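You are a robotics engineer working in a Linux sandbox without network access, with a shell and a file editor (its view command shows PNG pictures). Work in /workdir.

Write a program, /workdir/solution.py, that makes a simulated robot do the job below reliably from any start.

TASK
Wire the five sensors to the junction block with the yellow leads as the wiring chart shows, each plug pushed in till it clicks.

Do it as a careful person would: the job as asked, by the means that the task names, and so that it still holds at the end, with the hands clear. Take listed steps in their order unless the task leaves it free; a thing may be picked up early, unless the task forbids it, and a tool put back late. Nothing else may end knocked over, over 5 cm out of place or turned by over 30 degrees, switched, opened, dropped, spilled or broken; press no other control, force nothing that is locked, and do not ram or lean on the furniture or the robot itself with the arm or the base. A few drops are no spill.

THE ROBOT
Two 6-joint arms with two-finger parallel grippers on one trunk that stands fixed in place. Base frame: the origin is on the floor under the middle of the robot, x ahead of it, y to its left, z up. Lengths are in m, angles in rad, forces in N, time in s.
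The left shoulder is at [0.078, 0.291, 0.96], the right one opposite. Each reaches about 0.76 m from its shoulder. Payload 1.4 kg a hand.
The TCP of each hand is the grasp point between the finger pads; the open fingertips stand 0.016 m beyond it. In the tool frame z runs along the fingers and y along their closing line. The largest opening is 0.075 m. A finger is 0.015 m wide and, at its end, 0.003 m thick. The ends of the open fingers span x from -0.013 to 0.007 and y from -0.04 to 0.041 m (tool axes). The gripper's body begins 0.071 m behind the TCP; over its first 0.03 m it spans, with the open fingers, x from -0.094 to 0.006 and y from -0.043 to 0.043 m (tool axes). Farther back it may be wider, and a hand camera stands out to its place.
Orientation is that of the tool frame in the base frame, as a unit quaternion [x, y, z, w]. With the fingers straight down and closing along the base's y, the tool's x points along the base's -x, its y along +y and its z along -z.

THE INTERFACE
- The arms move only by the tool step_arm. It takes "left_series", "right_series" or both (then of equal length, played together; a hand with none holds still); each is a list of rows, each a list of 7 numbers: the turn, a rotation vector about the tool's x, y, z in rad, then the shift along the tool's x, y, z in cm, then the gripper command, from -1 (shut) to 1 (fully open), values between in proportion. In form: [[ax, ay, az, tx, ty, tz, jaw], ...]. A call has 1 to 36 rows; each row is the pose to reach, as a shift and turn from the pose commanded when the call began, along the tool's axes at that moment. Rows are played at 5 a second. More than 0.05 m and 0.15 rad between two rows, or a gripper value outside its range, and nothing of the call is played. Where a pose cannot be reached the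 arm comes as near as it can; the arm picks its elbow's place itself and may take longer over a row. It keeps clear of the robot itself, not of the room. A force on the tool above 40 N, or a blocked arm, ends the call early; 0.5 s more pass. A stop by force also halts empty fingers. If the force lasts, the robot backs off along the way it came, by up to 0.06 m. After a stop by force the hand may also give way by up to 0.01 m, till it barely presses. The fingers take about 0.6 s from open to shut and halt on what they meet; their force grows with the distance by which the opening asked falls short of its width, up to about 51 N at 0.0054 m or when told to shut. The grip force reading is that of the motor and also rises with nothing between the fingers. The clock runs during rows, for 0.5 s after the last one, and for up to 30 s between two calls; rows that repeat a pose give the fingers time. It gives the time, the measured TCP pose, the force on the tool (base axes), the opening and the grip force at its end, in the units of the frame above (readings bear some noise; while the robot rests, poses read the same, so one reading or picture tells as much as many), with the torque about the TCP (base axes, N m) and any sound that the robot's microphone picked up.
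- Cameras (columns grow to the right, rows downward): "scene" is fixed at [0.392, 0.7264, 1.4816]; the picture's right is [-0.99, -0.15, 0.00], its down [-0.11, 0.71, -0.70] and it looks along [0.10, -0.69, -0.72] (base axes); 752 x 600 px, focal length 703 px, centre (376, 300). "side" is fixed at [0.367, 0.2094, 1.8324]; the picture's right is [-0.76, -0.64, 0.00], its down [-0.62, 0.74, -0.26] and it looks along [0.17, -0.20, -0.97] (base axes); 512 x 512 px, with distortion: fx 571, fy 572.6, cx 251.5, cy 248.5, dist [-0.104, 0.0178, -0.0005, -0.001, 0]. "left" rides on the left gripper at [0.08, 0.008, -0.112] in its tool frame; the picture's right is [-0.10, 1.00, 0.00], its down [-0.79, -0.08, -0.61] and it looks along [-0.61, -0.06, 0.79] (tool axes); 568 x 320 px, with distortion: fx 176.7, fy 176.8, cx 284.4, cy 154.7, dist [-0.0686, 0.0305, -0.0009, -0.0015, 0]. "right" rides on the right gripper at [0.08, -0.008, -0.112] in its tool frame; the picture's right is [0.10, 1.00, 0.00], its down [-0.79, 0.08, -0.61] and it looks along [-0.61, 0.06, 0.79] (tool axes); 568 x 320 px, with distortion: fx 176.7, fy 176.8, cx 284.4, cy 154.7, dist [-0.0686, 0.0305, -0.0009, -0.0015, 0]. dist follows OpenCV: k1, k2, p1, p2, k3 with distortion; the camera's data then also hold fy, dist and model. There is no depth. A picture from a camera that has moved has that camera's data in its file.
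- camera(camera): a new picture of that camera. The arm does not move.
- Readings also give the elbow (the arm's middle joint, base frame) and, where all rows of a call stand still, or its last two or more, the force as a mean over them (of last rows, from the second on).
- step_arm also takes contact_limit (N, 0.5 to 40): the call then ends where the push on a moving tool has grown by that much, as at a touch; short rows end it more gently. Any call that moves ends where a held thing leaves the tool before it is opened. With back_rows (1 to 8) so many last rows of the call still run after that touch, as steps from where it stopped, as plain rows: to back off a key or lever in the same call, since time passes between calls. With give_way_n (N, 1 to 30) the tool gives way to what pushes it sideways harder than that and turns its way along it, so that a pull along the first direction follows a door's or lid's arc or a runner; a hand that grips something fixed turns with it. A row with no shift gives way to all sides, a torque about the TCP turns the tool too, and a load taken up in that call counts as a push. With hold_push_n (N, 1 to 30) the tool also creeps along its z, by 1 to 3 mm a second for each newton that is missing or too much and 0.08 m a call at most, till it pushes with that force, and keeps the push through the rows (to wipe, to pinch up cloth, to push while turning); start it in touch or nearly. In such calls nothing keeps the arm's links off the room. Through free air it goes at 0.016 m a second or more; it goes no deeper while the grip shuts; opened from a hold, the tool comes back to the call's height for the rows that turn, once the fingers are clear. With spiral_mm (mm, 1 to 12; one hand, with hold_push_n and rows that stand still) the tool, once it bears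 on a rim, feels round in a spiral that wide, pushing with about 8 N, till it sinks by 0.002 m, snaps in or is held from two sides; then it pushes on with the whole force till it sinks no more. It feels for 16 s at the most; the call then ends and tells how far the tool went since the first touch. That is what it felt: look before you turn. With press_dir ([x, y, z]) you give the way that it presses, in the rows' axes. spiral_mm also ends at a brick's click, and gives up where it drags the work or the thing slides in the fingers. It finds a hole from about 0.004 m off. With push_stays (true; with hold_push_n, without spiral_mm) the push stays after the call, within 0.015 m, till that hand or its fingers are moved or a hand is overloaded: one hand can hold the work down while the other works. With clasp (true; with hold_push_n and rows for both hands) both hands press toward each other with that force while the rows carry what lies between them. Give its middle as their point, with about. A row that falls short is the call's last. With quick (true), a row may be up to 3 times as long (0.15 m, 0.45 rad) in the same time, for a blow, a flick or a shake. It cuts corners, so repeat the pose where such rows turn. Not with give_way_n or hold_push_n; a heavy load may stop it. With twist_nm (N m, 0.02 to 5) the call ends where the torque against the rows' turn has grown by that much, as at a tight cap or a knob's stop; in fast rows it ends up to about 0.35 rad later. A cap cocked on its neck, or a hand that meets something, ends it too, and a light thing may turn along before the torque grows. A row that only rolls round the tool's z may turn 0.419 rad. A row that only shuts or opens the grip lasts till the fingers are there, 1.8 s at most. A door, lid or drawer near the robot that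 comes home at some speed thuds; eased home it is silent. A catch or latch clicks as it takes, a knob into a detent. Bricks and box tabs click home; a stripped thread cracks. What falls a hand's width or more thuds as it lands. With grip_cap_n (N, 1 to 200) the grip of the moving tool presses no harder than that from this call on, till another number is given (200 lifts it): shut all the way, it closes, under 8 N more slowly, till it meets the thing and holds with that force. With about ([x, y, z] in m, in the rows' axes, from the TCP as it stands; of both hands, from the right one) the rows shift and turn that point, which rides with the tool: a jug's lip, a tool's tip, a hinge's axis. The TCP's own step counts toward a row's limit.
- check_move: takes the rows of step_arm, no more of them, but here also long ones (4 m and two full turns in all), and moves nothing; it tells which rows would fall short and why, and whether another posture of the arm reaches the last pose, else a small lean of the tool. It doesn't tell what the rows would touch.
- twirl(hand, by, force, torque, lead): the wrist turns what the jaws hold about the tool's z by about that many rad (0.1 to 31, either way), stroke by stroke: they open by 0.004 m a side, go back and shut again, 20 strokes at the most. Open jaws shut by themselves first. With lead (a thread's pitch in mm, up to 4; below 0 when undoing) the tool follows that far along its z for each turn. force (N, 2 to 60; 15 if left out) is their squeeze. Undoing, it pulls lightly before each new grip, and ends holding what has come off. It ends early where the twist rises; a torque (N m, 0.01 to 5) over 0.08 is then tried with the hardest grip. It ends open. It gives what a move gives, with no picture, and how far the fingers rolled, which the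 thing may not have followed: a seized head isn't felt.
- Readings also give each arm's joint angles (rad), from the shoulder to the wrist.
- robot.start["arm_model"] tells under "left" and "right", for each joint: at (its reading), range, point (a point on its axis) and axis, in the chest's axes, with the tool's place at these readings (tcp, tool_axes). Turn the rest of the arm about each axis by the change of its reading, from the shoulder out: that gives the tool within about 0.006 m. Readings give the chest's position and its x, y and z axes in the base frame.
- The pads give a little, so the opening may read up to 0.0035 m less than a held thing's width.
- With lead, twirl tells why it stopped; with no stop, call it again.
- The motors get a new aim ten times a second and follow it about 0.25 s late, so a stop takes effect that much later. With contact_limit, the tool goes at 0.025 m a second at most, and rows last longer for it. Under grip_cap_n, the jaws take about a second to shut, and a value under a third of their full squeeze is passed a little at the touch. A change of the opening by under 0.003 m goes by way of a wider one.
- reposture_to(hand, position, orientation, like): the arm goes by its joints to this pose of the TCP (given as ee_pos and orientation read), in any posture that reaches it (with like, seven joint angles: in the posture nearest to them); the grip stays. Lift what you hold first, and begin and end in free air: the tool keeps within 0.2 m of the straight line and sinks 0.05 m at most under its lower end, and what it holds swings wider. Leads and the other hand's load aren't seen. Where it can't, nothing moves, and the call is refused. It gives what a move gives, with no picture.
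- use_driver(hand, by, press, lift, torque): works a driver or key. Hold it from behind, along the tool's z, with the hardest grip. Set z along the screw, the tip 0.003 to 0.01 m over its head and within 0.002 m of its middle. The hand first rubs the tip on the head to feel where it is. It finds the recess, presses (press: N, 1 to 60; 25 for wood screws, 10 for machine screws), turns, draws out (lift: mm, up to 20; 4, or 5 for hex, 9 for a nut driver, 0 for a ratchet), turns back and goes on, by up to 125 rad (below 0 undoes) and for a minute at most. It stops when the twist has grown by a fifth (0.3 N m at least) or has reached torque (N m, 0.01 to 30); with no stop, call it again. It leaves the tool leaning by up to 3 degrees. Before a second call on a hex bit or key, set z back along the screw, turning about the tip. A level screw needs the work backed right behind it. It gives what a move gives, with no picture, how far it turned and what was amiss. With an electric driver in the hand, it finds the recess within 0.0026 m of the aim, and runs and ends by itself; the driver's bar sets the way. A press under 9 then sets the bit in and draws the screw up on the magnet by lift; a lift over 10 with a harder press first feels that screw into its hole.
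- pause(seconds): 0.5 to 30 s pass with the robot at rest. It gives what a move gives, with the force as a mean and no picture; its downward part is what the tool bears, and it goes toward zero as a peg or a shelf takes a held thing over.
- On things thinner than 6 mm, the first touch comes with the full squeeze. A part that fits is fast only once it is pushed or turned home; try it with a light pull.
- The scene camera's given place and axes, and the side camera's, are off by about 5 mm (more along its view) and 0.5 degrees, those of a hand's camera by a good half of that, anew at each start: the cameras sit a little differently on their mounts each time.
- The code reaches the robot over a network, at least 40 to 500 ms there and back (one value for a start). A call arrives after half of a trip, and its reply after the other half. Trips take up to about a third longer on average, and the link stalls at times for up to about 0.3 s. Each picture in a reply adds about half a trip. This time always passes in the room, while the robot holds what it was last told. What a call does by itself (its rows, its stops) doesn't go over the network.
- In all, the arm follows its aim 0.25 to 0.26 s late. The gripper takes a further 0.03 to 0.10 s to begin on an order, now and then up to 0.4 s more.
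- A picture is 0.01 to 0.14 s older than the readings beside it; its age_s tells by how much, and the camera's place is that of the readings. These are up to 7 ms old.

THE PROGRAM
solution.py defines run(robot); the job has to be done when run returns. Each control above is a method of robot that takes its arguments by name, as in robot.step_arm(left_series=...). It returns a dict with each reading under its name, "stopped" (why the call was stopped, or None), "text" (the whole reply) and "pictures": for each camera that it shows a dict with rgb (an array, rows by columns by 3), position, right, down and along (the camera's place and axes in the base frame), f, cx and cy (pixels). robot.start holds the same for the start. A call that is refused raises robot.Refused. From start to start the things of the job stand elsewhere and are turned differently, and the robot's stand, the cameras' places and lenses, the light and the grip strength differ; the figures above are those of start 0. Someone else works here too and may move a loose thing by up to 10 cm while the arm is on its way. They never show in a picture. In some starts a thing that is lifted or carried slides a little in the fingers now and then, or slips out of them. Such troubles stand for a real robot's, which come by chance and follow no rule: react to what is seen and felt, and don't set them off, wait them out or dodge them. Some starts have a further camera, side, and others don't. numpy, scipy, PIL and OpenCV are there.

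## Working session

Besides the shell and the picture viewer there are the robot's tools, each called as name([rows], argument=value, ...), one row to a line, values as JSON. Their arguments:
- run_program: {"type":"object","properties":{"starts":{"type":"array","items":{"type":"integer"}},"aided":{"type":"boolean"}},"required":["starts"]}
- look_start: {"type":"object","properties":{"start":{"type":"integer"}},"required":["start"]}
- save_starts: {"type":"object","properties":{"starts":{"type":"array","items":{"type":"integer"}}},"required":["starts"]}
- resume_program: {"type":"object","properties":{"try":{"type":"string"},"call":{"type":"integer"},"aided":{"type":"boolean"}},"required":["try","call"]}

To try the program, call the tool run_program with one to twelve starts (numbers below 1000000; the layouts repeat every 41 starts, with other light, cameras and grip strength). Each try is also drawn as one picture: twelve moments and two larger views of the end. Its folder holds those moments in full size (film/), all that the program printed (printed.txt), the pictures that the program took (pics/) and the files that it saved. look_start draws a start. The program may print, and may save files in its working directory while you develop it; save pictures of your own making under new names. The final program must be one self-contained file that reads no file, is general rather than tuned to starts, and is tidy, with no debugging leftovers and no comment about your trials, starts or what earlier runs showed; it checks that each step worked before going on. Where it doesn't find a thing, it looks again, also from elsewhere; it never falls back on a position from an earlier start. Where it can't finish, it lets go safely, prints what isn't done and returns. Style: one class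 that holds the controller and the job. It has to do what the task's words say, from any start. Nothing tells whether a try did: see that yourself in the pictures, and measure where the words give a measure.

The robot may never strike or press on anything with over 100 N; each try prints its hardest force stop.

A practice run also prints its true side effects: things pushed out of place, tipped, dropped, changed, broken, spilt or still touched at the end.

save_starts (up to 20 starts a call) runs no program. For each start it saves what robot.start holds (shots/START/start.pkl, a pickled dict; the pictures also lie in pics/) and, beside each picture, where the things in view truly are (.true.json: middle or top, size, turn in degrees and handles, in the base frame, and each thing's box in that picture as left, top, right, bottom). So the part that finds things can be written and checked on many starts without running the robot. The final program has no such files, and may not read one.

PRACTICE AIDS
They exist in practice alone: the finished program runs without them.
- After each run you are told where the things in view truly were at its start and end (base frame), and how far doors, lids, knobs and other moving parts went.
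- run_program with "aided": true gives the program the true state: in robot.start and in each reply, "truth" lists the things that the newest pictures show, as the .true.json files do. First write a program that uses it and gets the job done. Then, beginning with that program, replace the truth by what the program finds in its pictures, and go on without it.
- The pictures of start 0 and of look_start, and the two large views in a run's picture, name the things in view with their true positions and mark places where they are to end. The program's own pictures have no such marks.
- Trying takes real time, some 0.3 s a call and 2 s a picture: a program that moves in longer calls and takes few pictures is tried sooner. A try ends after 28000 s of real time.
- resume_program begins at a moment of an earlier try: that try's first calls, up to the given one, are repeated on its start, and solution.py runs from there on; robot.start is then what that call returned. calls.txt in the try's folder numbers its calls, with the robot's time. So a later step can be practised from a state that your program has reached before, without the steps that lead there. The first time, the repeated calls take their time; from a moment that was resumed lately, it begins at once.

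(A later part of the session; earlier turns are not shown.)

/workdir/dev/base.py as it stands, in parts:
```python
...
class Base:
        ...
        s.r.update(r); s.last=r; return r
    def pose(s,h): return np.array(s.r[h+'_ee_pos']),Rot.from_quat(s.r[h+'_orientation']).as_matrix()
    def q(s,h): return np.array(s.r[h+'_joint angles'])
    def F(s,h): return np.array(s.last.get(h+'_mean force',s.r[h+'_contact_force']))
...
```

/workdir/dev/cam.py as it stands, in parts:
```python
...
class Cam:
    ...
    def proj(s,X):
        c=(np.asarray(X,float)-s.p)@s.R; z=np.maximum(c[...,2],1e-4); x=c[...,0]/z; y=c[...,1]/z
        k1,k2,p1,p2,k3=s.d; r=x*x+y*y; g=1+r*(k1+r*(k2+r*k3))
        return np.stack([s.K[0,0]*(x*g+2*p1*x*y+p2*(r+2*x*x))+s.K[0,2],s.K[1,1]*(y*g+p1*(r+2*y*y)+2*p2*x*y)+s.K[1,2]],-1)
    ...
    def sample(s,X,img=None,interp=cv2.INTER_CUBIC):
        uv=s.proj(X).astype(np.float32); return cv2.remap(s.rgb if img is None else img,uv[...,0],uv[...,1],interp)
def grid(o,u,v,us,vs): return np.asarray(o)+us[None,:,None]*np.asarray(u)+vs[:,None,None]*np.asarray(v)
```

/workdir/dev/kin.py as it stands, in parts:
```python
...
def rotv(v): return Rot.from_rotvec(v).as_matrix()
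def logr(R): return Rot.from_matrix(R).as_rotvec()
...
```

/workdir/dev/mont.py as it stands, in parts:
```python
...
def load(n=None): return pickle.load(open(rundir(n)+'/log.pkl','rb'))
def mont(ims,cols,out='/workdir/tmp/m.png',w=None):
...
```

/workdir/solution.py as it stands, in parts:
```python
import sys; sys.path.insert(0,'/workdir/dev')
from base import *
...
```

run_program(starts=[5,8,14], aided=true)

```text
start 5: the program ran to its end; ended at 194 s after 191 calls; force stops 0; side effects: none; picture: runs/005_start5/film.png
truly, at the start (base frame, m): sensor lead middle [0.48, 0.232, 0.743]; sensor plug middle [0.495, 0.509, 0.747], turned -2.0 degrees; sensor plug middle [0.465, -0.045, 0.747], turned -3.0 degrees; sensor lead middle [0.515, 0.144, 0.743]; sensor plug middle [0.527, 0.421, 0.747], turned -2.0 degrees; sensor plug middle [0.503, -0.133, 0.747], turned -2.0 degrees; sensor lead middle [0.585, 0.218, 0.743]; sensor plug middle [0.612, 0.494, 0.747], turned -3.0 degrees; sensor plug middle [0.558, -0.058, 0.747], turned -2.0 degrees; sensor lead middle [0.622, 0.093, 0.743]; sensor plug middle [0.623, 0.37, 0.747], turned 1.0 degrees; sensor plug middle [0.62, -0.185, 0.747], turned 0.0 degrees; sensor lead middle [0.55, 0.078, 0.743]; sensor plug middle [0.557, 0.355, 0.747], turned -1.0 degrees; sensor plug middle [0.544, -0.199, 0.747], turned -1.0 degrees; foot bush middle [0.397, -0.408, 0.755], turned 180.0 degrees
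truly, at the end (base frame, m): sensor lead middle [0.48, 0.232, 0.743]; sensor plug middle [0.495, 0.509, 0.747], turned -2.0 degrees; sensor plug middle [0.465, -0.045, 0.747], turned -3.0 degrees; sensor lead middle [0.515, 0.144, 0.743]; sensor plug middle [0.527, 0.421, 0.747], turned -2.0 degrees; sensor plug middle [0.503, -0.133, 0.747], turned -2.0 degrees; sensor lead middle [0.585, 0.218, 0.743]; sensor plug middle [0.612, 0.494, 0.747], turned -3.0 degrees; sensor plug middle [0.558, -0.058, 0.747], turned -2.0 degrees; sensor lead middle [0.622, 0.093, 0.743]; sensor plug middle [0.623, 0.37, 0.747], turned 1.0 degrees; sensor plug middle [0.62, -0.185, 0.747], turned 0.0 degrees; sensor lead middle [0.55, 0.078, 0.743]; sensor plug middle [0.557, 0.355, 0.747], turned -1.0 degrees; sensor plug middle [0.544, -0.199, 0.747], turned -1.0 degrees; guide bush middle [0.397, -0.498, 0.753], turned 180.0 degrees
[0.4173 0.1495 0.77  ]
IK short 0.0045073933854004565 [0.8621 1.1703 0.     0.3244 1.4402 1.9101 0.9639]
IK short 0.09509318623248367 [0.7814 1.2022 0.     0.538  1.199  1.7086 0.7708]
IK short 0.08154779376846835 [0.7813 1.2828 0.     0.59   1.0463 1.7086 0.7705]
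IK short 0.0469825633502994 [0.6845 1.1666 0.     0.5703 1.2103 1.6946 0.6743]
IK short 0.03678387658337784 [0.6846 1.285  0.     0.565  1.1057 1.6948 0.6745]

start 8: the program ran to its end; ended at 194 s after 191 calls; force stops 0; side effects: none; picture: runs/005_start8/film.png
truly, at the start (base frame, m): sensor lead middle [0.386, 0.0, 0.743]; sensor plug middle [0.392, 0.278, 0.747], turned 0.0 degrees; sensor plug middle [0.38, -0.277, 0.747], turned -1.0 degrees; sensor lead middle [0.433, -0.026, 0.744]; sensor plug middle [0.446, 0.251, 0.747], turned -11.0 degrees; sensor plug middle [0.421, -0.302, 0.747], turned -14.0 degrees; sensor lead middle [0.426, -0.138, 0.743]; sensor plug middle [0.472, 0.133, 0.747], turned -7.0 degrees; sensor plug middle [0.387, -0.41, 0.747], turned -1.0 degrees; sensor lead middle [0.536, 0.059, 0.743]; sensor plug middle [0.569, 0.335, 0.747], turned -6.0 degrees; sensor plug middle [0.504, -0.216, 0.747], turned -6.0 degrees; sensor lead middle [0.578, -0.147, 0.743]; sensor plug middle [0.593, 0.13, 0.747], turned -2.0 degrees; sensor plug middle [0.562, -0.423, 0.747], turned -3.0 degrees; foot bush middle [0.297, -0.608, 0.755], turned 180.0 degrees
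truly, at the end (base frame, m): sensor lead middle [0.386, 0.0, 0.743]; sensor plug middle [0.392, 0.278, 0.747], turned 0.0 degrees; sensor plug middle [0.38, -0.277, 0.747], turned -1.0 degrees; sensor lead middle [0.433, -0.026, 0.744]; sensor plug middle [0.446, 0.251, 0.747], turned -11.0 degrees; sensor plug middle [0.421, -0.302, 0.747], turned -14.0 degrees; sensor lead middle [0.426, -0.138, 0.743]; sensor plug middle [0.472, 0.133, 0.747], turned -7.0 degrees; sensor plug middle [0.387, -0.41, 0.747], turned -1.0 degrees; sensor lead middle [0.536, 0.059, 0.743]; sensor plug middle [0.569, 0.335, 0.747], turned -6.0 degrees; sensor plug middle [0.504, -0.216, 0.747], turned -6.0 degrees; sensor lead middle [0.578, -0.147, 0.743]; sensor plug middle [0.593, 0.13, 0.747], turned -2.0 degrees; sensor plug middle [0.562, -0.423, 0.747], turned -3.0 degrees; foot bush middle [0.297, -0.608, 0.755], turned 180.0 degrees
[ 0.3195 -0.0438  0.77  ]
   >> right hand out of reach, approached as far as the arm can: row 5 (row 5: the arm would meet the robot's body; short by 0.004 m and 0.017 rad)

start 14: the program ran to its end; ended at 200 s after 191 calls; force stops 0; side effects: none; picture: runs/005_start14/film.png
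truly, at the start (base frame, m): sensor lead middle [0.501, 0.113, 0.744]; sensor plug middle [0.491, 0.389, 0.747], turned -4.0 degrees; sensor plug middle [0.514, -0.163, 0.747], turned -36.0 degrees; sensor lead middle [0.503, 0.017, 0.744]; sensor plug middle [0.52, 0.293, 0.747], turned 2.0 degrees; sensor plug middle [0.497, -0.26, 0.747], turned 8.0 degrees; sensor lead middle [0.512, 0.091, 0.744]; sensor plug middle [0.563, 0.363, 0.747], turned 38.0 degrees; sensor plug middle [0.464, -0.182, 0.747], turned -4.0 degrees; sensor lead middle [0.639, -0.052, 0.743]; sensor plug middle [0.667, 0.224, 0.747], turned 4.0 degrees; sensor plug middle [0.603, -0.327, 0.747], turned -3.0 degrees; sensor lead middle [0.705, 0.064, 0.743]; sensor plug middle [0.678, 0.34, 0.747], turned 10.0 degrees; sensor plug middle [0.732, -0.212, 0.747], turned 10.0 degrees; foot bush middle [0.397, -0.508, 0.755], turned 180.0 degrees
truly, at the end (base frame, m): sensor lead middle [0.501, 0.113, 0.744]; sensor plug middle [0.491, 0.389, 0.747], turned -4.0 degrees; sensor plug middle [0.514, -0.163, 0.747], turned -36.0 degrees; sensor lead middle [0.503, 0.017, 0.744]; sensor plug middle [0.52, 0.293, 0.747], turned 2.0 degrees; sensor plug middle [0.497, -0.26, 0.747], turned 8.0 degrees; sensor lead middle [0.512, 0.091, 0.744]; sensor plug middle [0.563, 0.363, 0.747], turned 38.0 degrees; sensor plug middle [0.464, -0.182, 0.747], turned -4.0 degrees; sensor lead middle [0.639, -0.052, 0.743]; sensor plug middle [0.667, 0.224, 0.747], turned 4.0 degrees; sensor plug middle [0.603, -0.327, 0.747], turned -3.0 degrees; sensor lead middle [0.705, 0.064, 0.743]; sensor plug middle [0.678, 0.34, 0.747], turned 10.0 degrees; sensor plug middle [0.732, -0.212, 0.747], turned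 10.0 degrees; foot bush middle [0.397, -0.508, 0.755], turned 180.0 degrees
[0.4308 0.0723 0.77  ]
IK short 0.06111795634347196 [0.6735 1.4344 0.     0.0349 1.487  1.6929 0.6633]
IK short 0.05067185557487503 [0.6736 1.3518 0.     0.4349 1.175  1.6931 0.6634]
IK short 0.019232922678799176 [0.56   1.2066 0.     0.463  1.2939 1.6749 0.5507]
IK short 0.006372164895783928 [0.56   1.4947 0.     0.1216 1.351  1.675  0.5507]
```

```bash
cd /workdir; python3 dev/mont.py 5_5 "[1,2,3,17,19,21,22,24,27]" 3
```

```text
(no output)
```

View /workdir/tmp/m.png

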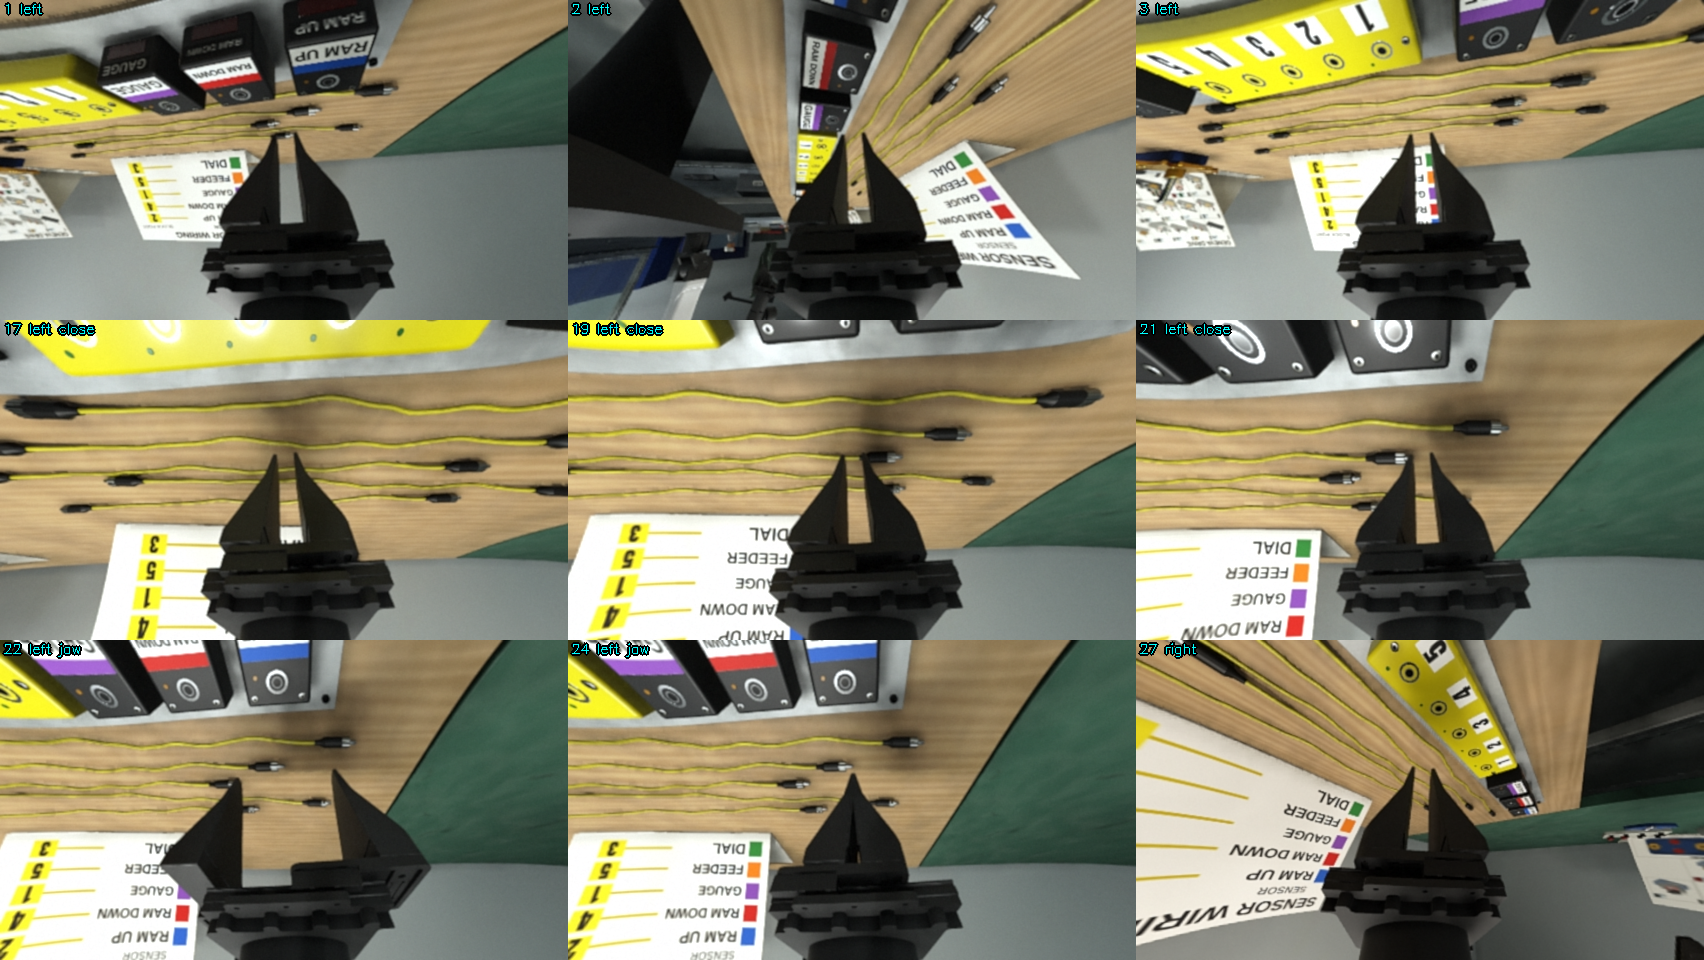

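```bash
cd /workdir && cat > dev/reg0.py <<'EOF'
from cam import *
from scipy.optimize import least_squares
from scipy.ndimage import map_coordinates
COL=dict(blue=(35,90,195),red=(195,35,40),purple=(135,70,185),orange=(240,120,30),green=(35,135,65),yellow=(215,205,35),white=(235,235,235),dark=(50,50,53),steel=(160,165,170),wood=(175,145,105))
NAMES=list(COL); SENS=NAMES[:5]
PAR=dict(pitch=42,lx0=-35,lx1=-16,lw=12.5,bx0=-39,bx1=21,bl=112,by=0,s0=308,s1=238,s2=168,s3=-186,s4=-276,sz=8,sx0=-37,sx1=-22,sx2=-13,sw=23.5,sx3=22,px0=-54,px1=36,py0=350,py1=-340,pz=-26)
def edges(P):
    E=[]
    def seg(a,b,z,n,ci,co,w=1,step=3):
        a=np.array(a,float);b=np.array(b,float); k=step
        for t in (np.arange(k)+0.5)/k: E.append([*(a+(b-a)*t),z,*n,0,NAMES.index(ci),NAMES.index(co),w])
    for k in range(5):
        y=(2-k)*P['pitch']
        for s in (1,-1):
            seg((P['lx0']+1,y+s*P['lw']),(P['lx1']-1,y+s*P['lw']),0,(0,s),'white','yellow',1,5)
            seg((P['lx0'],y+s*6),(P['lx0'],y+s*11.5),0,(-1,0),'white','yellow',1,2)
            seg((P['lx1'],y+s*6),(P['lx1'],y+s*11.5),0,(1,0),'white','yellow',1,3)
        y=P['s%d'%k]; z=P['sz']; c=SENS[k]
        seg((P['sx0'],y-21),(P['sx0'],y+21),z,(-1,0),'white','dark',0.7,8)
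        seg((P['sx1'],y-21),(P['sx1'],y+21),z,(1,0),'white',c,1,8)
        seg((P['sx2'],y-21),(P['sx2'],y+21),z,(1,0),c,'dark',1,8)
        for s in (1,-1):
            seg((P['sx1']+1.5,y+s*P['sw']),(P['sx2']-1.5,y+s*P['sw']),z,(0,s),c,'dark',1,3)
            seg((P['sx0']+1.5,y+s*P['sw']),(P['sx1']-1.5,y+s*P['sw']),z,(0,s),'white','dark',0.7,3)
    seg((P['bx1'],-105),(P['bx1'],105),-1,(1,0),'yellow','steel',0.7,30)
    seg((P['px0'],-330),(P['px0'],340),P['pz']-3,(-1,0),'steel','wood',0.2,40)
    seg((P['px1'],-330),(P['px1'],340),P['pz'],(1,0),'steel','wood',0.2,40)
    E=np.array(E); E[:,:3]/=1000; return E
def patches(P):
    A=[]
    for k in range(5):
        y=(2-k)*P['pitch']
        A+=[(x,y+d,0,'white') for x in (-31,-25,-20) for d in (-9,9)]+[(x,y+d,0,'yellow') for x,d in((-25,17),(-25,-17),(-11,12),(-11,-12),(14,0),(14,19),(2,-18),(2,18))]
        y=P['s%d'%k]; z=P['sz']
        A+=[(x,y+d,z,c) for d in (-18,-9,0,9,18) for x,c in((-17.5,SENS[k]),(-17.5,SENS[k]),(-25,'white'),(-8,'dark'))]+[(14,y+d,z,'dark') for d in (-12,12)]
    return np.array([a[:3] for a in A])/1000,np.array([NAMES.index(a[3]) for a in A])
def classes(rgb):
    im=rgb.astype(np.float32); v=im.max(2); ch=(im+8)/(v[...,None]+8)
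    ref=np.percentile(v,75); M=[]
    for n in NAMES[:7]:
        c=np.array(COL[n],np.float32); c=(c+8)/(c.max()+8)
        d=((ch-c)**2*((1,1,0.3) if n=='yellow' else 1)).sum(2)
        M.append(np.exp(-d/(0.03 if n in('white','yellow') else 0.05))*np.clip((v/ref-(0.55 if n=='white' else 0.2))*4,0,1))
    M.append(np.clip((0.65-v/ref)*5,0,1))
    return np.array(M,np.float32)
def moved(c,p0,R0,piv,v):
    Q=rotv(v[3:]); c.p=piv+Q@(p0-piv)+v[:3]; c.R=Q@R0
def coarse(c,O,P,piv,sig,rng=np.random.default_rng(0)):
    X,k=patches(P); X=X+O; M=classes(c.rgb); H,W=M.shape[1:]; p0,R0=c.p.copy(),c.R.copy()
    V=rng.normal(size=(3000,6))*sig
    for it,bl in enumerate((3,2,1.5,1,1)):
        Mb=np.array([cv2.GaussianBlur(m,(0,0),bl) for m in M])
        Q=Rot.from_rotvec(V[:,3:]).as_matrix()
        Y=np.einsum('nji,nkj->nki',Q,X[None]-piv-V[:,None,:3])+piv
        uv=np.round(c.proj(Y)).clip(-1,2000).astype(int); ok=(uv[...,0]>=0)&(uv[...,0]<W)&(uv[...,1]>=0)&(uv[...,1]<H)
        s=((Mb[k[None],uv[...,1].clip(0,H-1),uv[...,0].clip(0,W-1)]-0.25)*ok).sum(1)-0.3*((V/sig)**2).sum(1)
        top=V[np.argsort(-s)[:20]]
        V=np.vstack([top,np.repeat(top,50,0)+rng.normal(size=(1000,6))*sig*0.35*0.7**it])
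    moved(c,p0,R0,piv,top[0]); return s.max()
def match(c,O,E,rad):
    X=E[:,:3]+O; n=E[:,3:6]; uv=c.proj(X); t=c.proj(X+0.001*np.cross(n,[0,0,1]))-uv; o=c.proj(X+0.001*n)-uv
    L=np.linalg.norm(t,axis=1); N=np.c_[t[:,1],-t[:,0]]/np.maximum(L,1e-9)[:,None]; sc=(N*o).sum(1); N*=np.sign(sc)[:,None]
    s=np.arange(-rad-2,rad+2.01,0.5); S=(uv[:,None]+s[None,:,None]*N[:,None]).clip(-5,2000).astype(np.float32)
    pr=cv2.remap(c.rgb.astype(np.float32),S[...,0],S[...,1],cv2.INTER_LINEAR,borderMode=cv2.BORDER_REPLICATE)
    C=np.array(list(COL.values()),float); ci=C[E[:,6].astype(int)]; co=C[E[:,7].astype(int)]
    a=pr[:,:-6]; b=pr[:,6:]; T=np.concatenate([ci,co],1); AB=np.concatenate([a,b],2)
    g=(AB*T[:,None]).sum(2)/(T*T).sum(1)[:,None]
    mis=np.linalg.norm(AB-g[...,None]*T[:,None],axis=2)/(g*np.linalg.norm(ci-co,axis=1)[:,None]+1)
    d=ci-co; d/=(d*d).sum(1)[:,None]
    gr=((pr[:,1:-5]-pr[:,5:-1])*d[:,None]).sum(2)
    pk=(gr[:,1:-1]>=gr[:,:-2])&(gr[:,1:-1]>gr[:,2:])&(mis[:,1:-1]<0.45)&(gr[:,1:-1]>0.15)
    sco=np.where(pk,gr[:,1:-1]*(0.7-mis[:,1:-1]),-1); j=sco.argmax(1); i=np.arange(len(j))
    y0,y1,y2=gr[i,j],gr[i,j+1],gr[i,j+2]
    off=s[4:-4][j]+0.25*(y0-y2)/np.minimum(y0-2*y1+y2,-1e-6)
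    H,W=c.rgb.shape[:2]; vis=(uv[:,0]>3)&(uv[:,0]<W-4)&(uv[:,1]>3)&(uv[:,1]<H-4)&(np.abs(sc)>0.2)
    ok=(sco.max(1)>0)&vis
    return ok,(uv+off[:,None]*N)[ok],N[ok],(E[:,8]*np.clip(np.abs(sc)/0.7,0,1)*np.clip(L,0,1))[ok],vis.sum()
def fine(c,O,E,piv,sig,prior):
    p0,R0=prior
    Q=c.R@R0.T; v=np.r_[c.p-piv-Q@(p0-piv),logr(Q)]
    for rad in (5,3,2,1.5):
        ok,uv,N,w,nv=match(c,O,E,rad); X=E[ok,:3]+O
        def f(v):
            moved(c,p0,R0,piv,v); r=((c.proj(X)-uv)*N).sum(1)/(0.25*rad)
            return np.r_[np.sign(r)*np.sqrt(np.log1p(r*r))*w,v/sig]
        r=least_squares(f,v,x_scale=sig); v=r.x; f(v)
    res=((c.proj(X)-uv)*N).sum(1)
    return v,(ok,uv,N,w),(np.abs(res)<0.7).sum(),nv,np.median(np.abs(res)) if len(res) else 9
EOF
cat > dev/ba.py <<'EOF'
import sys; sys.path.insert(0,'/workdir/dev')
from reg0 import *; from mont import *
import time
np.set_printoptions(precision=1,suppress=True,linewidth=170)
P=dict(PAR); obs=[]; ims=[]
for run,O in (('5_5',[0.4125,0.137,0.772]),('5_8',[0.3125,-0.062,0.772]),('5_14',[0.4125,0.037,0.772])):
    O=np.array(O)
    for i,e in enumerate(load(run)):
        c=Cam(e['pic']); h=e['cam']
        if e['tag']=='jaw': continue
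        piv=c.p.copy() if h=='scene' else np.array(e['r'][h+'_ee_pos'])
        sig=np.array([.007]*3+[.01]*3) if h=='scene' else np.array([.007]*3+[.05]*3)
        pr=(c.p.copy(),c.R.copy()); t=time.time()
        s=coarse(c,O,P,piv,sig); E=edges(P); v,m,n,nv,med=fine(c,O,E,piv,sig,pr)
        print(run,i,h,round(s),v[:3]*1000,np.degrees(v[3:]),n,nv,round(med,2),round(time.time()-t,2))
        obs.append(dict(run=run,i=i,e=e,c=c,O=O,piv=piv,sig=sig,pr=pr,n=n,v=v))
pickle.dump(obs,open('/workdir/tmp/obs.pkl','wb'))
EOF
python3 dev/ba.py | head -90
```

```text
5_5 0 scene 104 [-0.5  4.2  5.7] [0.3 0.4 0.3] 199 390 0.37 0.4
5_5 1 left 66 [-4.2  1.8  2.3] [-1.7 -3.3  1.1] 114 210 0.25 0.27
5_5 2 left 59 [-7.8  2.3  5.8] [ 1.2 -2.5  2.2] 120 300 0.36 0.28
5_5 3 left 65 [-2.1 -1.7  0.8] [-1.6 -1.1  1.4] 94 171 0.19 0.25
5_5 4 left 53 [-5.  -1.6 -2. ] [-1.9 -3.   1.7] 133 208 0.14 0.27
5_5 5 left 85 [-2.7 -1.8 -1. ] [-1.6 -2.7  1.3] 127 230 0.32 0.31
5_5 6 left 52 [-0.8 -1.  -0.2] [-0.3 -1.4  2.1] 115 186 0.27 0.29
5_5 7 left 69 [-4.6 -1.5  0.2] [-2.1 -2.8  0.9] 88 165 0.2 0.3
5_5 8 left 32 [-3.6 -3.4 -1. ] [-0.5  1.   1. ] 74 147 0.37 0.28
5_5 9 left 57 [-6.6 -0.2  1.5] [-1.2 -5.5  1.5] 118 160 0.19 0.29
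5_5 10 left 58 [-5.  -1.6 -0.6] [ 0.2 -4.4  2.6] 126 200 0.23 0.24
5_5 11 left 79 [-6.4 -0.8  3.9] [-2.  -5.   0.8] 105 249 0.35 0.25
5_5 12 left 80 [-5.2 -0.9  1.4] [-1.8 -2.8  0.9] 136 267 0.32 0.3
5_5 13 left 96 [-5.7 -1.2 -1.2] [-2.1 -3.2  1. ] 146 289 0.27 0.31
5_5 14 left 63 [-3.5 -0.1 -2.2] [-2.  -3.3  1.8] 169 242 0.33 0.27
5_5 15 left 99 [-3.7 -3.6 -0.6] [-1.  -1.6  2. ] 172 311 0.33 0.3
5_5 16 left 42 [-4.9  1.4  2.1] [-3.1 -2.3  0.4] 89 141 0.22 0.32
5_5 17 left 10 [-0.3 -0.  -0.1] [-0.6 -0.   2.2] 30 53 0.06 0.26
5_5 18 left 11 [-0.5  0.  -0.2] [-0.5  0.   1.8] 26 51 0.03 0.26
5_5 19 left 6 [ 0.5 -0.   0.1] [-0.2 -0.1  0.6] 2 32 0.44 0.25
5_5 20 left 5 [ 0.7 -0.   0.2] [-0.1 -0.1  0.5] 1 18 0.46 0.27
5_5 21 left 7 [ 0.2 -0.   0.1] [-0.2 -0.   0.5] 2 14 0.53 0.37
5_5 26 right 58 [-4.1 -5.   1.8] [ 1.5 -1.7 -0.5] 124 220 0.18 0.33
5_5 27 right 65 [-3.5 -3.   2.7] [ 1.2 -1.8  0.2] 189 258 0.26 0.28
5_5 28 right 68 [-4.9 -5.3  0.3] [ 1.2 -1.3 -0.1] 141 218 0.22 0.3
5_5 29 right 82 [-3.7 -5.  -1.7] [ 1.2 -1.7 -0.3] 155 291 0.27 0.39
5_5 30 right 58 [-7.3 -3.2  4.2] [ 1.3 -3.8 -0.1] 123 196 0.25 0.27
5_5 31 right 59 [-5.1 -3.8  5.9] [ 0.8 -1.4  0.3] 163 263 0.22 0.24
5_5 32 right 67 [-7.1 -3.7  3.3] [ 1.3 -2.7  0.2] 115 193 0.17 0.24
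5_5 33 right 93 [-4.4 -4.5 -0.8] [ 1.3 -4.2 -0.3] 177 327 0.26 0.24
5_5 34 right 52 [-5.7 -5.6  1.6] [ 1.  -4.  -0.3] 69 144 0.31 0.27
5_5 35 right 58 [-8.1 -3.3  5.3] [ 1.4 -3.6  0.4] 106 204 0.22 0.35
5_5 36 right 58 [-5.5 -6.   0.3] [ 1.2 -2.6 -0.3] 103 195 0.29 0.33
5_5 37 right 66 [-6.5 -3.5  5.2] [ 1.5 -3.1  0.7] 116 285 0.29 0.28
5_5 38 right 40 [-9.8 -6.   5.7] [ 2.2 -5.4  0.5] 67 128 0.17 0.3
5_5 39 right 61 [-3.  -3.1  3.5] [ 0.8 -0.7  0.2] 157 245 0.27 0.33
5_5 40 right 62 [-7.8 -3.6  2.1] [ 1.2 -3.   0.3] 110 191 0.27 0.33
5_5 41 right 55 [-6.7 -3.   4.2] [ 1.4 -1.8  0.3] 126 237 0.28 0.37
5_5 42 right 60 [ 0.3 -6.5  1.8] [ 1.4 -2.8 -0.2] 97 182 0.25 0.46
5_5 43 right 53 [-2.5 -4.   2.4] [ 1.4 -2.2  0. ] 91 127 0.13 0.32
5_5 44 right 13 [-1.6  0.  -0.6] [ 0.1  0.1 -0.3] 6 37 0.19 0.28
5_5 45 right 6 [-1.1  0.  -0.3] [-0.   0.1  0.1] 4 26 0.28 0.29
5_5 46 right 6 [ 0. -0.  0.] [ 0.1 -0.  -0.3] 3 16 0.14 0.3
5_8 0 scene 74 [0.3 5.5 9.2] [-0.1  0.3  0. ] 193 390 0.3 0.45
5_8 1 left 60 [-8.3  1.2  7.3] [ 0.1 -4.6 -1.7] 124 224 0.2 0.26
5_8 2 left 38 [-3.  -0.4  9.3] [ 2.1 -1.4 -1.1] 73 309 0.33 0.36
5_8 3 left 61 [-8.3 -0.7  7.2] [ 0.9 -2.9 -0.9] 111 193 0.23 0.35
5_8 4 left 43 [-3.9 -2.9  0.1] [-0.6 -3.4 -1.4] 141 207 0.18 0.3
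5_8 5 left 78 [-8.  -2.2  1.2] [ 1.  -2.5 -0.6] 150 231 0.24 0.32
5_8 6 left 49 [-5.9 -3.8  3.8] [ 0.6 -0.6 -1.1] 114 184 0.22 0.34
5_8 7 left 68 [-6.7 -2.1  0.5] [ 0.5 -2.8 -1.3] 122 217 0.27 0.38
5_8 8 left 24 [-1.1 -4.4 -1.4] [-0.6  0.7 -1.9] 69 141 0.31 0.29
5_8 9 left 58 [-8.5  0.2  6.3] [-0.8 -3.7 -1.9] 111 172 0.46 0.31
5_8 10 left 55 [-6.9 -2.9  4.7] [ 0.7 -2.4 -0.7] 131 200 0.18 0.25
5_8 11 left 70 [-10.6  -0.1   8.5] [ 0.1 -6.  -1.8] 112 256 0.3 0.27
5_8 12 left 73 [-10.5   0.2   5.6] [ 0.3 -3.6 -1.3] 163 278 0.24 0.38
5_8 13 left 87 [-8.9 -2.9 -0.8] [ 0.4 -3.5 -1.4] 144 275 0.24 0.42
5_8 14 left 84 [-10.   -4.1   3. ] [ 0.6 -3.  -1.1] 192 297 0.23 0.32
5_8 15 left 69 [-11.7  -4.    4.1] [ 0.6 -2.2 -0.9] 143 236 0.21 0.38
5_8 16 left 70 [-6.1 -2.3  2.4] [-0.4 -2.7 -1.2] 170 266 0.23 0.29
5_8 17 left 8 [-0. -0. -0.] [-0.  0.  0.] 0 51 1.31 0.34
5_8 18 left 10 [-0.  0. -0.] [0. 0. 0.] 0 47 9 0.31
5_8 19 left 10 [-0. -0. -0.] [-0.  0. -0.] 0 33 9 0.24
5_8 20 left 8 [-2.   0.  -0.6] [ 0.3  0.  -0.9] 1 19 0.01 0.27
5_8 21 left 4 [ 0. -0.  0.] [-0.  0. -0.] 0 13 9 0.41
5_8 26 right 58 [-12.6  -2.2   6.6] [ 2.3 -3.5  1.8] 139 240 0.17 0.44
5_8 27 right 57 [-13.7   1.6   4.8] [ 3.3 -3.6  1.5] 164 283 0.17 0.44
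5_8 28 right 73 [-15.7  -2.5   2. ] [ 3.2 -1.9  2.6] 164 267 0.26 0.41
5_8 29 right 59 [-11.1  -4.6   6.7] [ 2.1 -3.2  2.8] 174 250 0.25 0.32
5_8 30 right 55 [-16.9   0.1   1.7] [ 1.9 -1.6  2.1] 157 253 0.26 0.26
5_8 31 right 54 [-13.1  -5.6   0.9] [ 2.7 -2.1  3.5] 128 215 0.25 0.26
5_8 32 right 78 [-18.4   0.8   0.8] [ 2.3 -2.2  2.6] 180 323 0.27 0.4
5_8 33 right 53 [-14.8  -2.2   8.2] [ 2.  -5.2  2.1] 128 199 0.22 0.29
5_8 34 right 82 [-16.3  -0.3   1.8] [ 3.1 -2.7  2.2] 181 305 0.27 0.3
5_8 35 right 53 [-9.8 -5.4  7.4] [ 1.7 -2.6  2.8] 154 258 0.19 0.32
5_8 36 right 63 [-16.   -1.8   5.9] [ 2.1 -3.4  2.4] 124 206 0.15 0.35
5_8 37 right 90 [-15.   -1.6   3.7] [ 3.1 -4.8  1.8] 220 350 0.32 0.3
5_8 38 right 65 [-18.8   0.7   3.1] [ 2.6 -3.4  2. ] 147 242 0.24 0.27
5_8 39 right 33 [-16.5   8.1  -0.6] [ 3.3 -0.8  1.4] 100 190 0.26 0.37
5_8 40 right 67 [-13.2  -4.5   3.8] [ 3.6 -2.9  2.5] 164 242 0.22 0.42
5_8 41 right 51 [-13.4  -5.5   8.6] [ 1.  -5.1  2.5] 120 216 0.19 0.42
5_8 42 right 13 [-0.  0. -0.] [0. 0. 0.] 0 51 9 0.38
5_8 43 right 17 [0. 0. 0.] [ 0.  0. -0.] 0 54 9 0.39
5_8 44 right 14 [-4.5  0.  -1.4] [-0.3  0.   0.9] 18 42 0.06 0.37
5_8 45 right 6 [ 0.  0. -0.] [0. 0. 0.] 0 25 9 0.37
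5_8 46 right 6 [ 0. -0.  0.] [ 0. -0.  0.] 0 15 9 0.32
5_14 0 scene 86 [ 0.9 10.  11. ] [0.  0.9 0.4] 209 390 0.31 0.61
5_14 1 left 63 [ 0.4  0.5 -4.9] [ 2.9 -1.  -3.4] 109 198 0.25 0.39
5_14 2 left 49 [ 3.5 -1.1  2.3] [ 3.5  0.5 -4.6] 83 314 0.32 0.4
5_14 3 left 54 [ 1.   3.5 -2.5] [ 4.3 -0.3 -3.6] 82 151 0.2 0.39Exception ignored on flushing sys.stdout:
BrokenPipeError: [Errno 32] Broken pipe
```

```bash
cd /workdir && python3 dev/ba.py >/dev/null && cat > dev/ba2.py <<'EOF'
import sys; sys.path.insert(0,'/workdir/dev')
from reg0 import *; from mont import *
np.set_printoptions(precision=1,suppress=True,linewidth=170)
obs=[o for o in pickle.load(open('/workdir/tmp/obs.pkl','rb')) if o['n']>80]
P=dict(PAR); keys=[k for k in P if k not in('pitch','lx1','bx0','bl','by','sx3','py0','py1')]
for it in range(6):
    E=edges(P); dE=[]
    for k in keys:
        Q=dict(P); Q[k]+=0.1; dE.append(edges(Q)[:,:3])
    H=np.eye(len(keys))*0.05; g=np.zeros(len(keys)); tot=0; meds=[]
    for o in obs:
        c=o['c']; v,(ok,uv,N,w),n,nv,med=fine(c,o['O'],E,o['piv'],o['sig'],o['pr']); o['v']=v; o['n']=n; o['nv']=nv; tot+=n; meds.append(med)
        res=lambda X:((c.proj(X[ok]+o['O'])-uv)*N).sum(1)
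        r=res(E[:,:3]); Jp=np.array([(res(X)-r)/0.1 for X in dE]).T; Jc=[]
        for j in range(6):
            moved(c,*o['pr'],o['piv'],v+np.eye(6)[j]*o['sig']*0.01); Jc.append((res(E[:,:3])-r)/0.01)
        moved(c,*o['pr'],o['piv'],v); Jc=np.array(Jc).T; sc=max(0.4,2-it*0.5)
        W=w*w/(1+(r/sc)**2)/0.15; A=Jc.T@(W[:,None]*Jc)+np.eye(6); B=Jc.T@(W[:,None]*Jp)
        H+=Jp.T@(W[:,None]*Jp)-B.T@np.linalg.solve(A,B); g+=Jp.T@(W*r)-B.T@np.linalg.solve(A,Jc.T@(W*r)+v/o['sig'])
    d=-np.linalg.solve(H,g)
    for k,x in zip(keys,d): P[k]=round(float(P[k]+x),2)
    print(tot,np.median(meds),P)
pickle.dump((P,obs),open('/workdir/tmp/obs2.pkl','wb'))
ims=[]
for ys,z in (([84,42,0,-42,-84],0),([P['s%d'%k] for k in range(5)],P['sz']),([84],0),([-84],0)):
    acc=[]
    for o in obs:
        if o['e']['cam']=='scene' or o['n']<0.55*o['nv']: continue
        for y in ys:
            ce=o['O']+[0,y/1000,z/1000]; d=o['c'].p-ce; G=grid(ce,[0,-1,0],[-1,0,0],np.arange(-35,35,.1)/1000,np.arange(-30,45,.1)/1000)
            uv=o['c'].proj(G[::50,::50]).reshape(-1,2)
            if np.linalg.norm(d)<0.19 and d[2]/np.linalg.norm(d)>0.6 and uv.min()>0 and uv[:,1].max()<135: acc.append(o['c'].sample(G))
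    print(len(acc)); im=np.median(acc,0); im[::50,::5]=(255,0,0); im[::5,::50]=(255,0,0); im[300]=(0,255,0); im[:,350]=(0,255,0); ims.append(im)
mont(ims,2)
EOF
python3 dev/ba2.py
```

```text
12479 0.2407848870413558 {'pitch': 42, 'lx0': -34.63, 'lx1': -16, 'lw': 12.31, 'bx0': -39, 'bx1': 20.11, 'bl': 112, 'by': 0, 's0': 305.07, 's1': 234.84, 's2': 164.99, 's3': -185.26, 's4': -275.76, 'sz': 8.01, 'sx0': -35.2, 'sx1': -20.55, 'sx2': -12.53, 'sw': 23.37, 'sx3': 22, 'px0': -54.12, 'px1': 34.43, 'py0': 350, 'py1': -340, 'pz': -24.54}
14270 0.13183425985018166 {'pitch': 42, 'lx0': -34.64, 'lx1': -16, 'lw': 12.3, 'bx0': -39, 'bx1': 20.11, 'bl': 112, 'by': 0, 's0': 305.05, 's1': 234.83, 's2': 164.99, 's3': -185.25, 's4': -275.82, 'sz': 7.97, 'sx0': -35.16, 'sx1': -20.53, 'sx2': -12.49, 'sw': 23.37, 'sx3': 22, 'px0': -53.88, 'px1': 35.02, 'py0': 350, 'py1': -340, 'pz': -23.25}
14286 0.1333655736189434 {'pitch': 42, 'lx0': -34.63, 'lx1': -16, 'lw': 12.3, 'bx0': -39, 'bx1': 20.09, 'bl': 112, 'by': 0, 's0': 305.06, 's1': 234.83, 's2': 165.0, 's3': -185.24, 's4': -275.81, 'sz': 7.96, 'sx0': -35.15, 'sx1': -20.52, 'sx2': -12.48, 'sw': 23.37, 'sx3': 22, 'px0': -53.94, 'px1': 36.4, 'py0': 350, 'py1': -340, 'pz': -23.47}
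14314 0.1332274448278789 {'pitch': 42, 'lx0': -34.61, 'lx1': -16, 'lw': 12.3, 'bx0': -39, 'bx1': 20.04, 'bl': 112, 'by': 0, 's0': 305.09, 's1': 234.85, 's2': 165.0, 's3': -185.23, 's4': -275.8, 'sz': 7.96, 'sx0': -35.13, 'sx1': -20.5, 'sx2': -12.47, 'sw': 23.37, 'sx3': 22, 'px0': -54.08, 'px1': 37.69, 'py0': 350, 'py1': -340, 'pz': -24.39}
14384 0.13267435186266036 {'pitch': 42, 'lx0': -34.6, 'lx1': -16, 'lw': 12.3, 'bx0': -39, 'bx1': 20.02, 'bl': 112, 'by': 0, 's0': 305.1, 's1': 234.86, 's2': 165.0, 's3': -185.22, 's4': -275.78, 'sz': 7.96, 'sx0': -35.12, 'sx1': -20.49, 'sx2': -12.46, 'sw': 23.37, 'sx3': 22, 'px0': -54.14, 'px1': 38.92, 'py0': 350, 'py1': -340, 'pz': -25.3}
14493 0.13565293881840634 {'pitch': 42, 'lx0': -34.6, 'lx1': -16, 'lw': 12.3, 'bx0': -39, 'bx1': 20.02, 'bl': 112, 'by': 0, 's0': 305.12, 's1': 234.87, 's2': 165.01, 's3': -185.23, 's4': -275.8, 'sz': 7.96, 'sx0': -35.11, 'sx1': -20.49, 'sx2': -12.46, 'sw': 23.37, 'sx3': 22, 'px0': -54.21, 'px1': 39.57, 'py0': 350, 'py1': -340, 'pz': -25.78}
31
19
5
8
```

View /workdir/tmp/m.png

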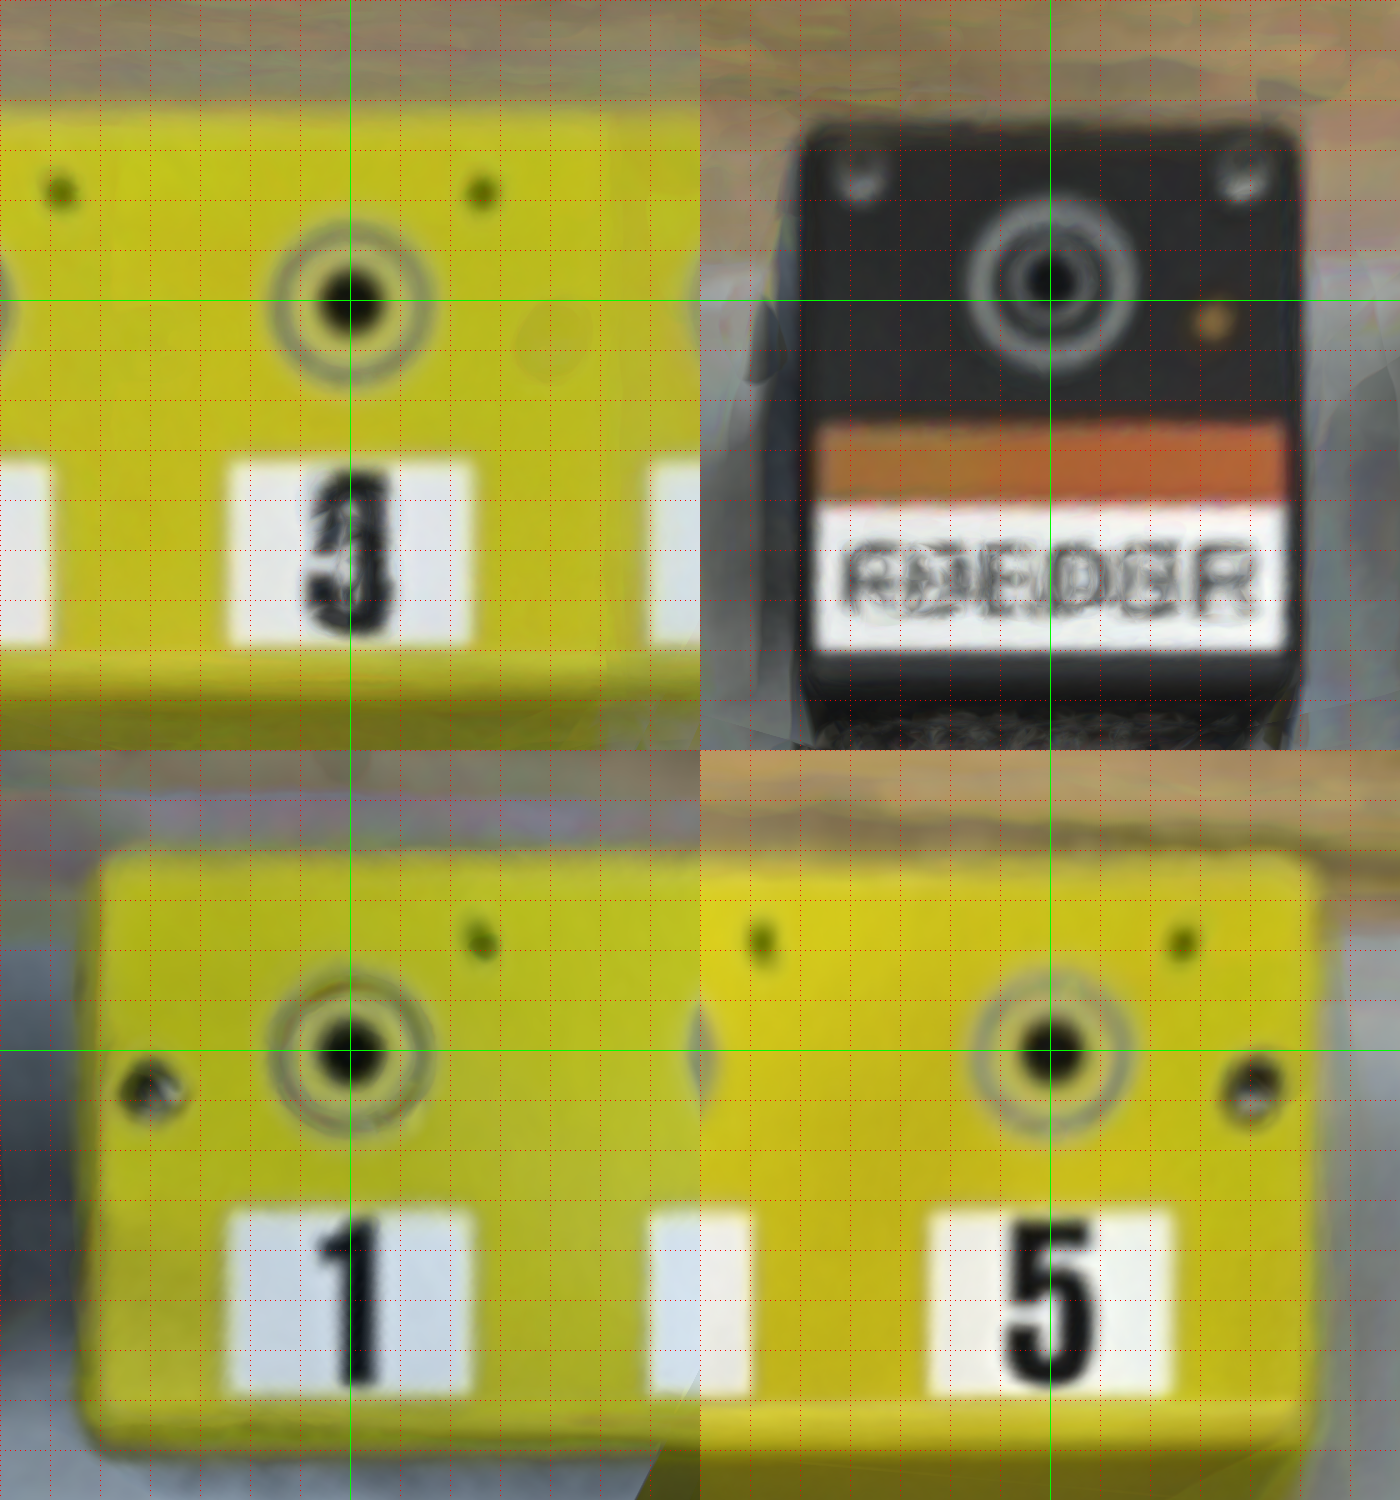

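```bash
cd /workdir && sed -i "s/^PAR=.*/PAR=dict(pitch=42,lx0=-34.35,lx1=-15.75,lw=12.3,bx0=-40,bx1=20.2,bl=110,by=0,s0=305,s1=235,s2=165,s3=-185,s4=-275,sz=8,sx0=-34.85,sx1=-20.25,sx2=-12.2,sw=23.35,sx3=18,px0=-54.5,px1=35,py0=350,py1=-340,pz=-24)/; /seg((P\['px1'\]/d" dev/reg0.py && cat > dev/kfit.py <<'EOF'
import sys; sys.path.insert(0,'/workdir/dev')
from reg0 import *; from mont import *
np.set_printoptions(precision=2,suppress=True,linewidth=170)
P,obs=pickle.load(open('/workdir/tmp/obs2.pkl','rb')); E=edges(PAR)
J6=[0,1,3,4,5,6]
def grav(a,q):
    p,R,Pt,A=a.fk(q,True)
    ms=[(1.3,(Pt[1]+Pt[3])/2,1),(1.0,(Pt[3]+Pt[4])/2,3),(0.45,Pt[5],4),(0.4,Pt[6],5),(0.6,p+R@[-0.04,0,-0.09],6)]
    return np.array([sum(np.cross(c-Pt[j],[0,0,-9.81*m])@A[j] for m,c,k in ms if k>=j) for j in J6])
for run in ('5_5','5_8','5_14'):
    st=pickle.load(open(f"/workdir/shots/{run[2:]}/start.pkl",'rb')); D={}
    for h in ('left','right'):
        a=Arm(st,h); D[h]=[]
        for o in obs:
            if o['run']!=run or o['e']['cam']!=h: continue
            c=o['c']; v,(ok,uv,N,w),n,nv,med=fine(c,o['O'],E,o['piv'],o['sig']*2,o['pr'])
            if n<0.55*nv or n<110: continue
            r=o['e']['r']; q=np.array(r[h+'_joint angles']); p=np.array(r[h+'_ee_pos']); R=Rot.from_quat(r[h+'_orientation']).as_matrix()
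            D[h].append((a,q,p,R,R.T@(o['pr'][0]-p),R.T@o['pr'][1],c.p.copy(),c.R.copy(),grav(a,q),a.fk(q)))
        print(run,h,len(D[h]),'fk mismatch',np.max([np.abs(d[9][0]-d[2]).max() for d in D[h]])*1000,np.mean([d[4] for d in D[h]],0)*1000, np.mean([d[8] for d in D[h]],0),np.std([d[8] for d in D[h]],0))
    def f(x,show=False):
        out=[]
        for k,h in enumerate(D):
            y=x[9+12*k:21+12*k]; rr=[]
            for a,q,p,R,mp,mR,cp,cR,g,f0 in D[h]:
                qq=q.copy(); qq[J6]+=y[:6]*0.02+x[3:9]*g*0.02
                p1,R1=a.fk(qq); p1=p1-f0[0]+p; R1=R1@f0[1].T@R
                m=mp+y[6:9]*0.003; M=rotv(y[9:12]*0.006)@mR
                Rt=cR@M.T; pt=cp+x[:3]*0.005-Rt@m
                rr.append(np.r_[(pt-p1)*1000,np.degrees(logr(Rt@R1.T))])
            if show: print(h,'off deg',np.degrees(y[:6]*0.02),'mount',y[6:9]*3,np.degrees(y[9:]*0.006),'rms',np.std(rr,0))
            out.append((np.array(rr)/[1,1,1,.3,.3,.3]).ravel())
        return np.r_[np.concatenate(out),x]
    r=least_squares(f,np.zeros(33),loss='soft_l1'); f(r.x,True); print('dO',r.x[:3]*5,'compl deg/Nm',np.degrees(r.x[3:9]*0.02))
EOF
python3 dev/kfit.py
```

```text
5_5 left 11 fk mismatch 1.2734469745780685 [  80.04    6.87 -111.37] [ 0.    7.91  4.85  0.63 -0.06 -0.  ] [0.   1.24 0.17 0.32 0.14 0.  ]
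5_5 right 14 fk mismatch 1.0690599320056158 [  79.25   -7.72 -112.31] [ 0.   10.69  5.27  0.69 -0.13 -0.  ] [0.   1.74 0.25 0.2  0.1  0.  ]
left off deg [-0.69 -0.27 -0.19 -0.7  -1.08  1.26] mount [-2.13 -0.79  1.04] [ 0.03 -0.29 -0.06] rms [0.85 1.12 0.86 0.22 0.89 0.19]
right off deg [-0.4  -0.59  0.16 -1.02 -0.93 -0.09] mount [-1.91 -2.14 -2.62] [-0.52 -0.68  0.05] rms [0.93 1.2  0.74 0.18 0.53 0.15]
dO [3.25 2.67 0.67] compl deg/Nm [ 0.    0.06  0.11 -0.15  0.73 -0.  ]
5_8 left 14 fk mismatch 0.7749265556183521 [  78.7     7.87 -110.55] [ 0.    7.85  4.81  0.52 -0.15 -0.  ] [0.   2.89 0.25 0.33 0.09 0.  ]
5_8 right 16 fk mismatch 0.632146598784411 [  79.54   -7.19 -113.04] [ 0.    6.72  4.77  0.61 -0.1   0.  ] [0.   2.13 0.24 0.27 0.1  0.  ]
left off deg [-0.69 -0.59 -0.55 -1.32 -0.51 -2.13] mount [-0.07 -0.75 -1.13] [-0.11 -1.02  0.11] rms [0.9  0.72 0.7  0.21 0.6  0.2 ]
right off deg [-0.47 -0.62  0.61 -3.76 -2.23 -2.02] mount [ 3.36 -3.58 -7.57] [-0.35 -0.43 -0.03] rms [0.7  0.69 0.97 0.19 0.37 0.22]
dO [8.81 3.34 0.07] compl deg/Nm [-0.    0.09  0.16  0.24  0.33 -0.  ]
5_14 left 10 fk mismatch 0.851410847942935 [  80.94    7.61 -111.85] [ 0.    8.79  4.92  0.59 -0.07 -0.  ] [0.   1.9  0.22 0.39 0.11 0.  ]
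5_14 right 12 fk mismatch 0.6976681554552167 [  79.43   -8.23 -112.4 ] [ 0.   10.24  5.17  0.66 -0.09 -0.  ] [0.   1.82 0.28 0.26 0.08 0.  ]
left off deg [-0.05  0.05 -0.69  2.81  0.45 -4.91] mount [-1.92  0.41  2.58] [-0.   -0.07  0.09] rms [0.68 1.31 0.91 0.27 0.67 0.15]
right off deg [ 0.29 -0.67  1.01  0.22 -0.81  2.38] mount [ 3.12  1.18 -1.55] [ 0.07 -0.47  0.06] rms [0.86 1.28 0.74 0.16 0.26 0.14]
dO [-9.45  7.02  1.82] compl deg/Nm [ 0.    0.03  0.08 -0.04 -0.11  0.  ]
```

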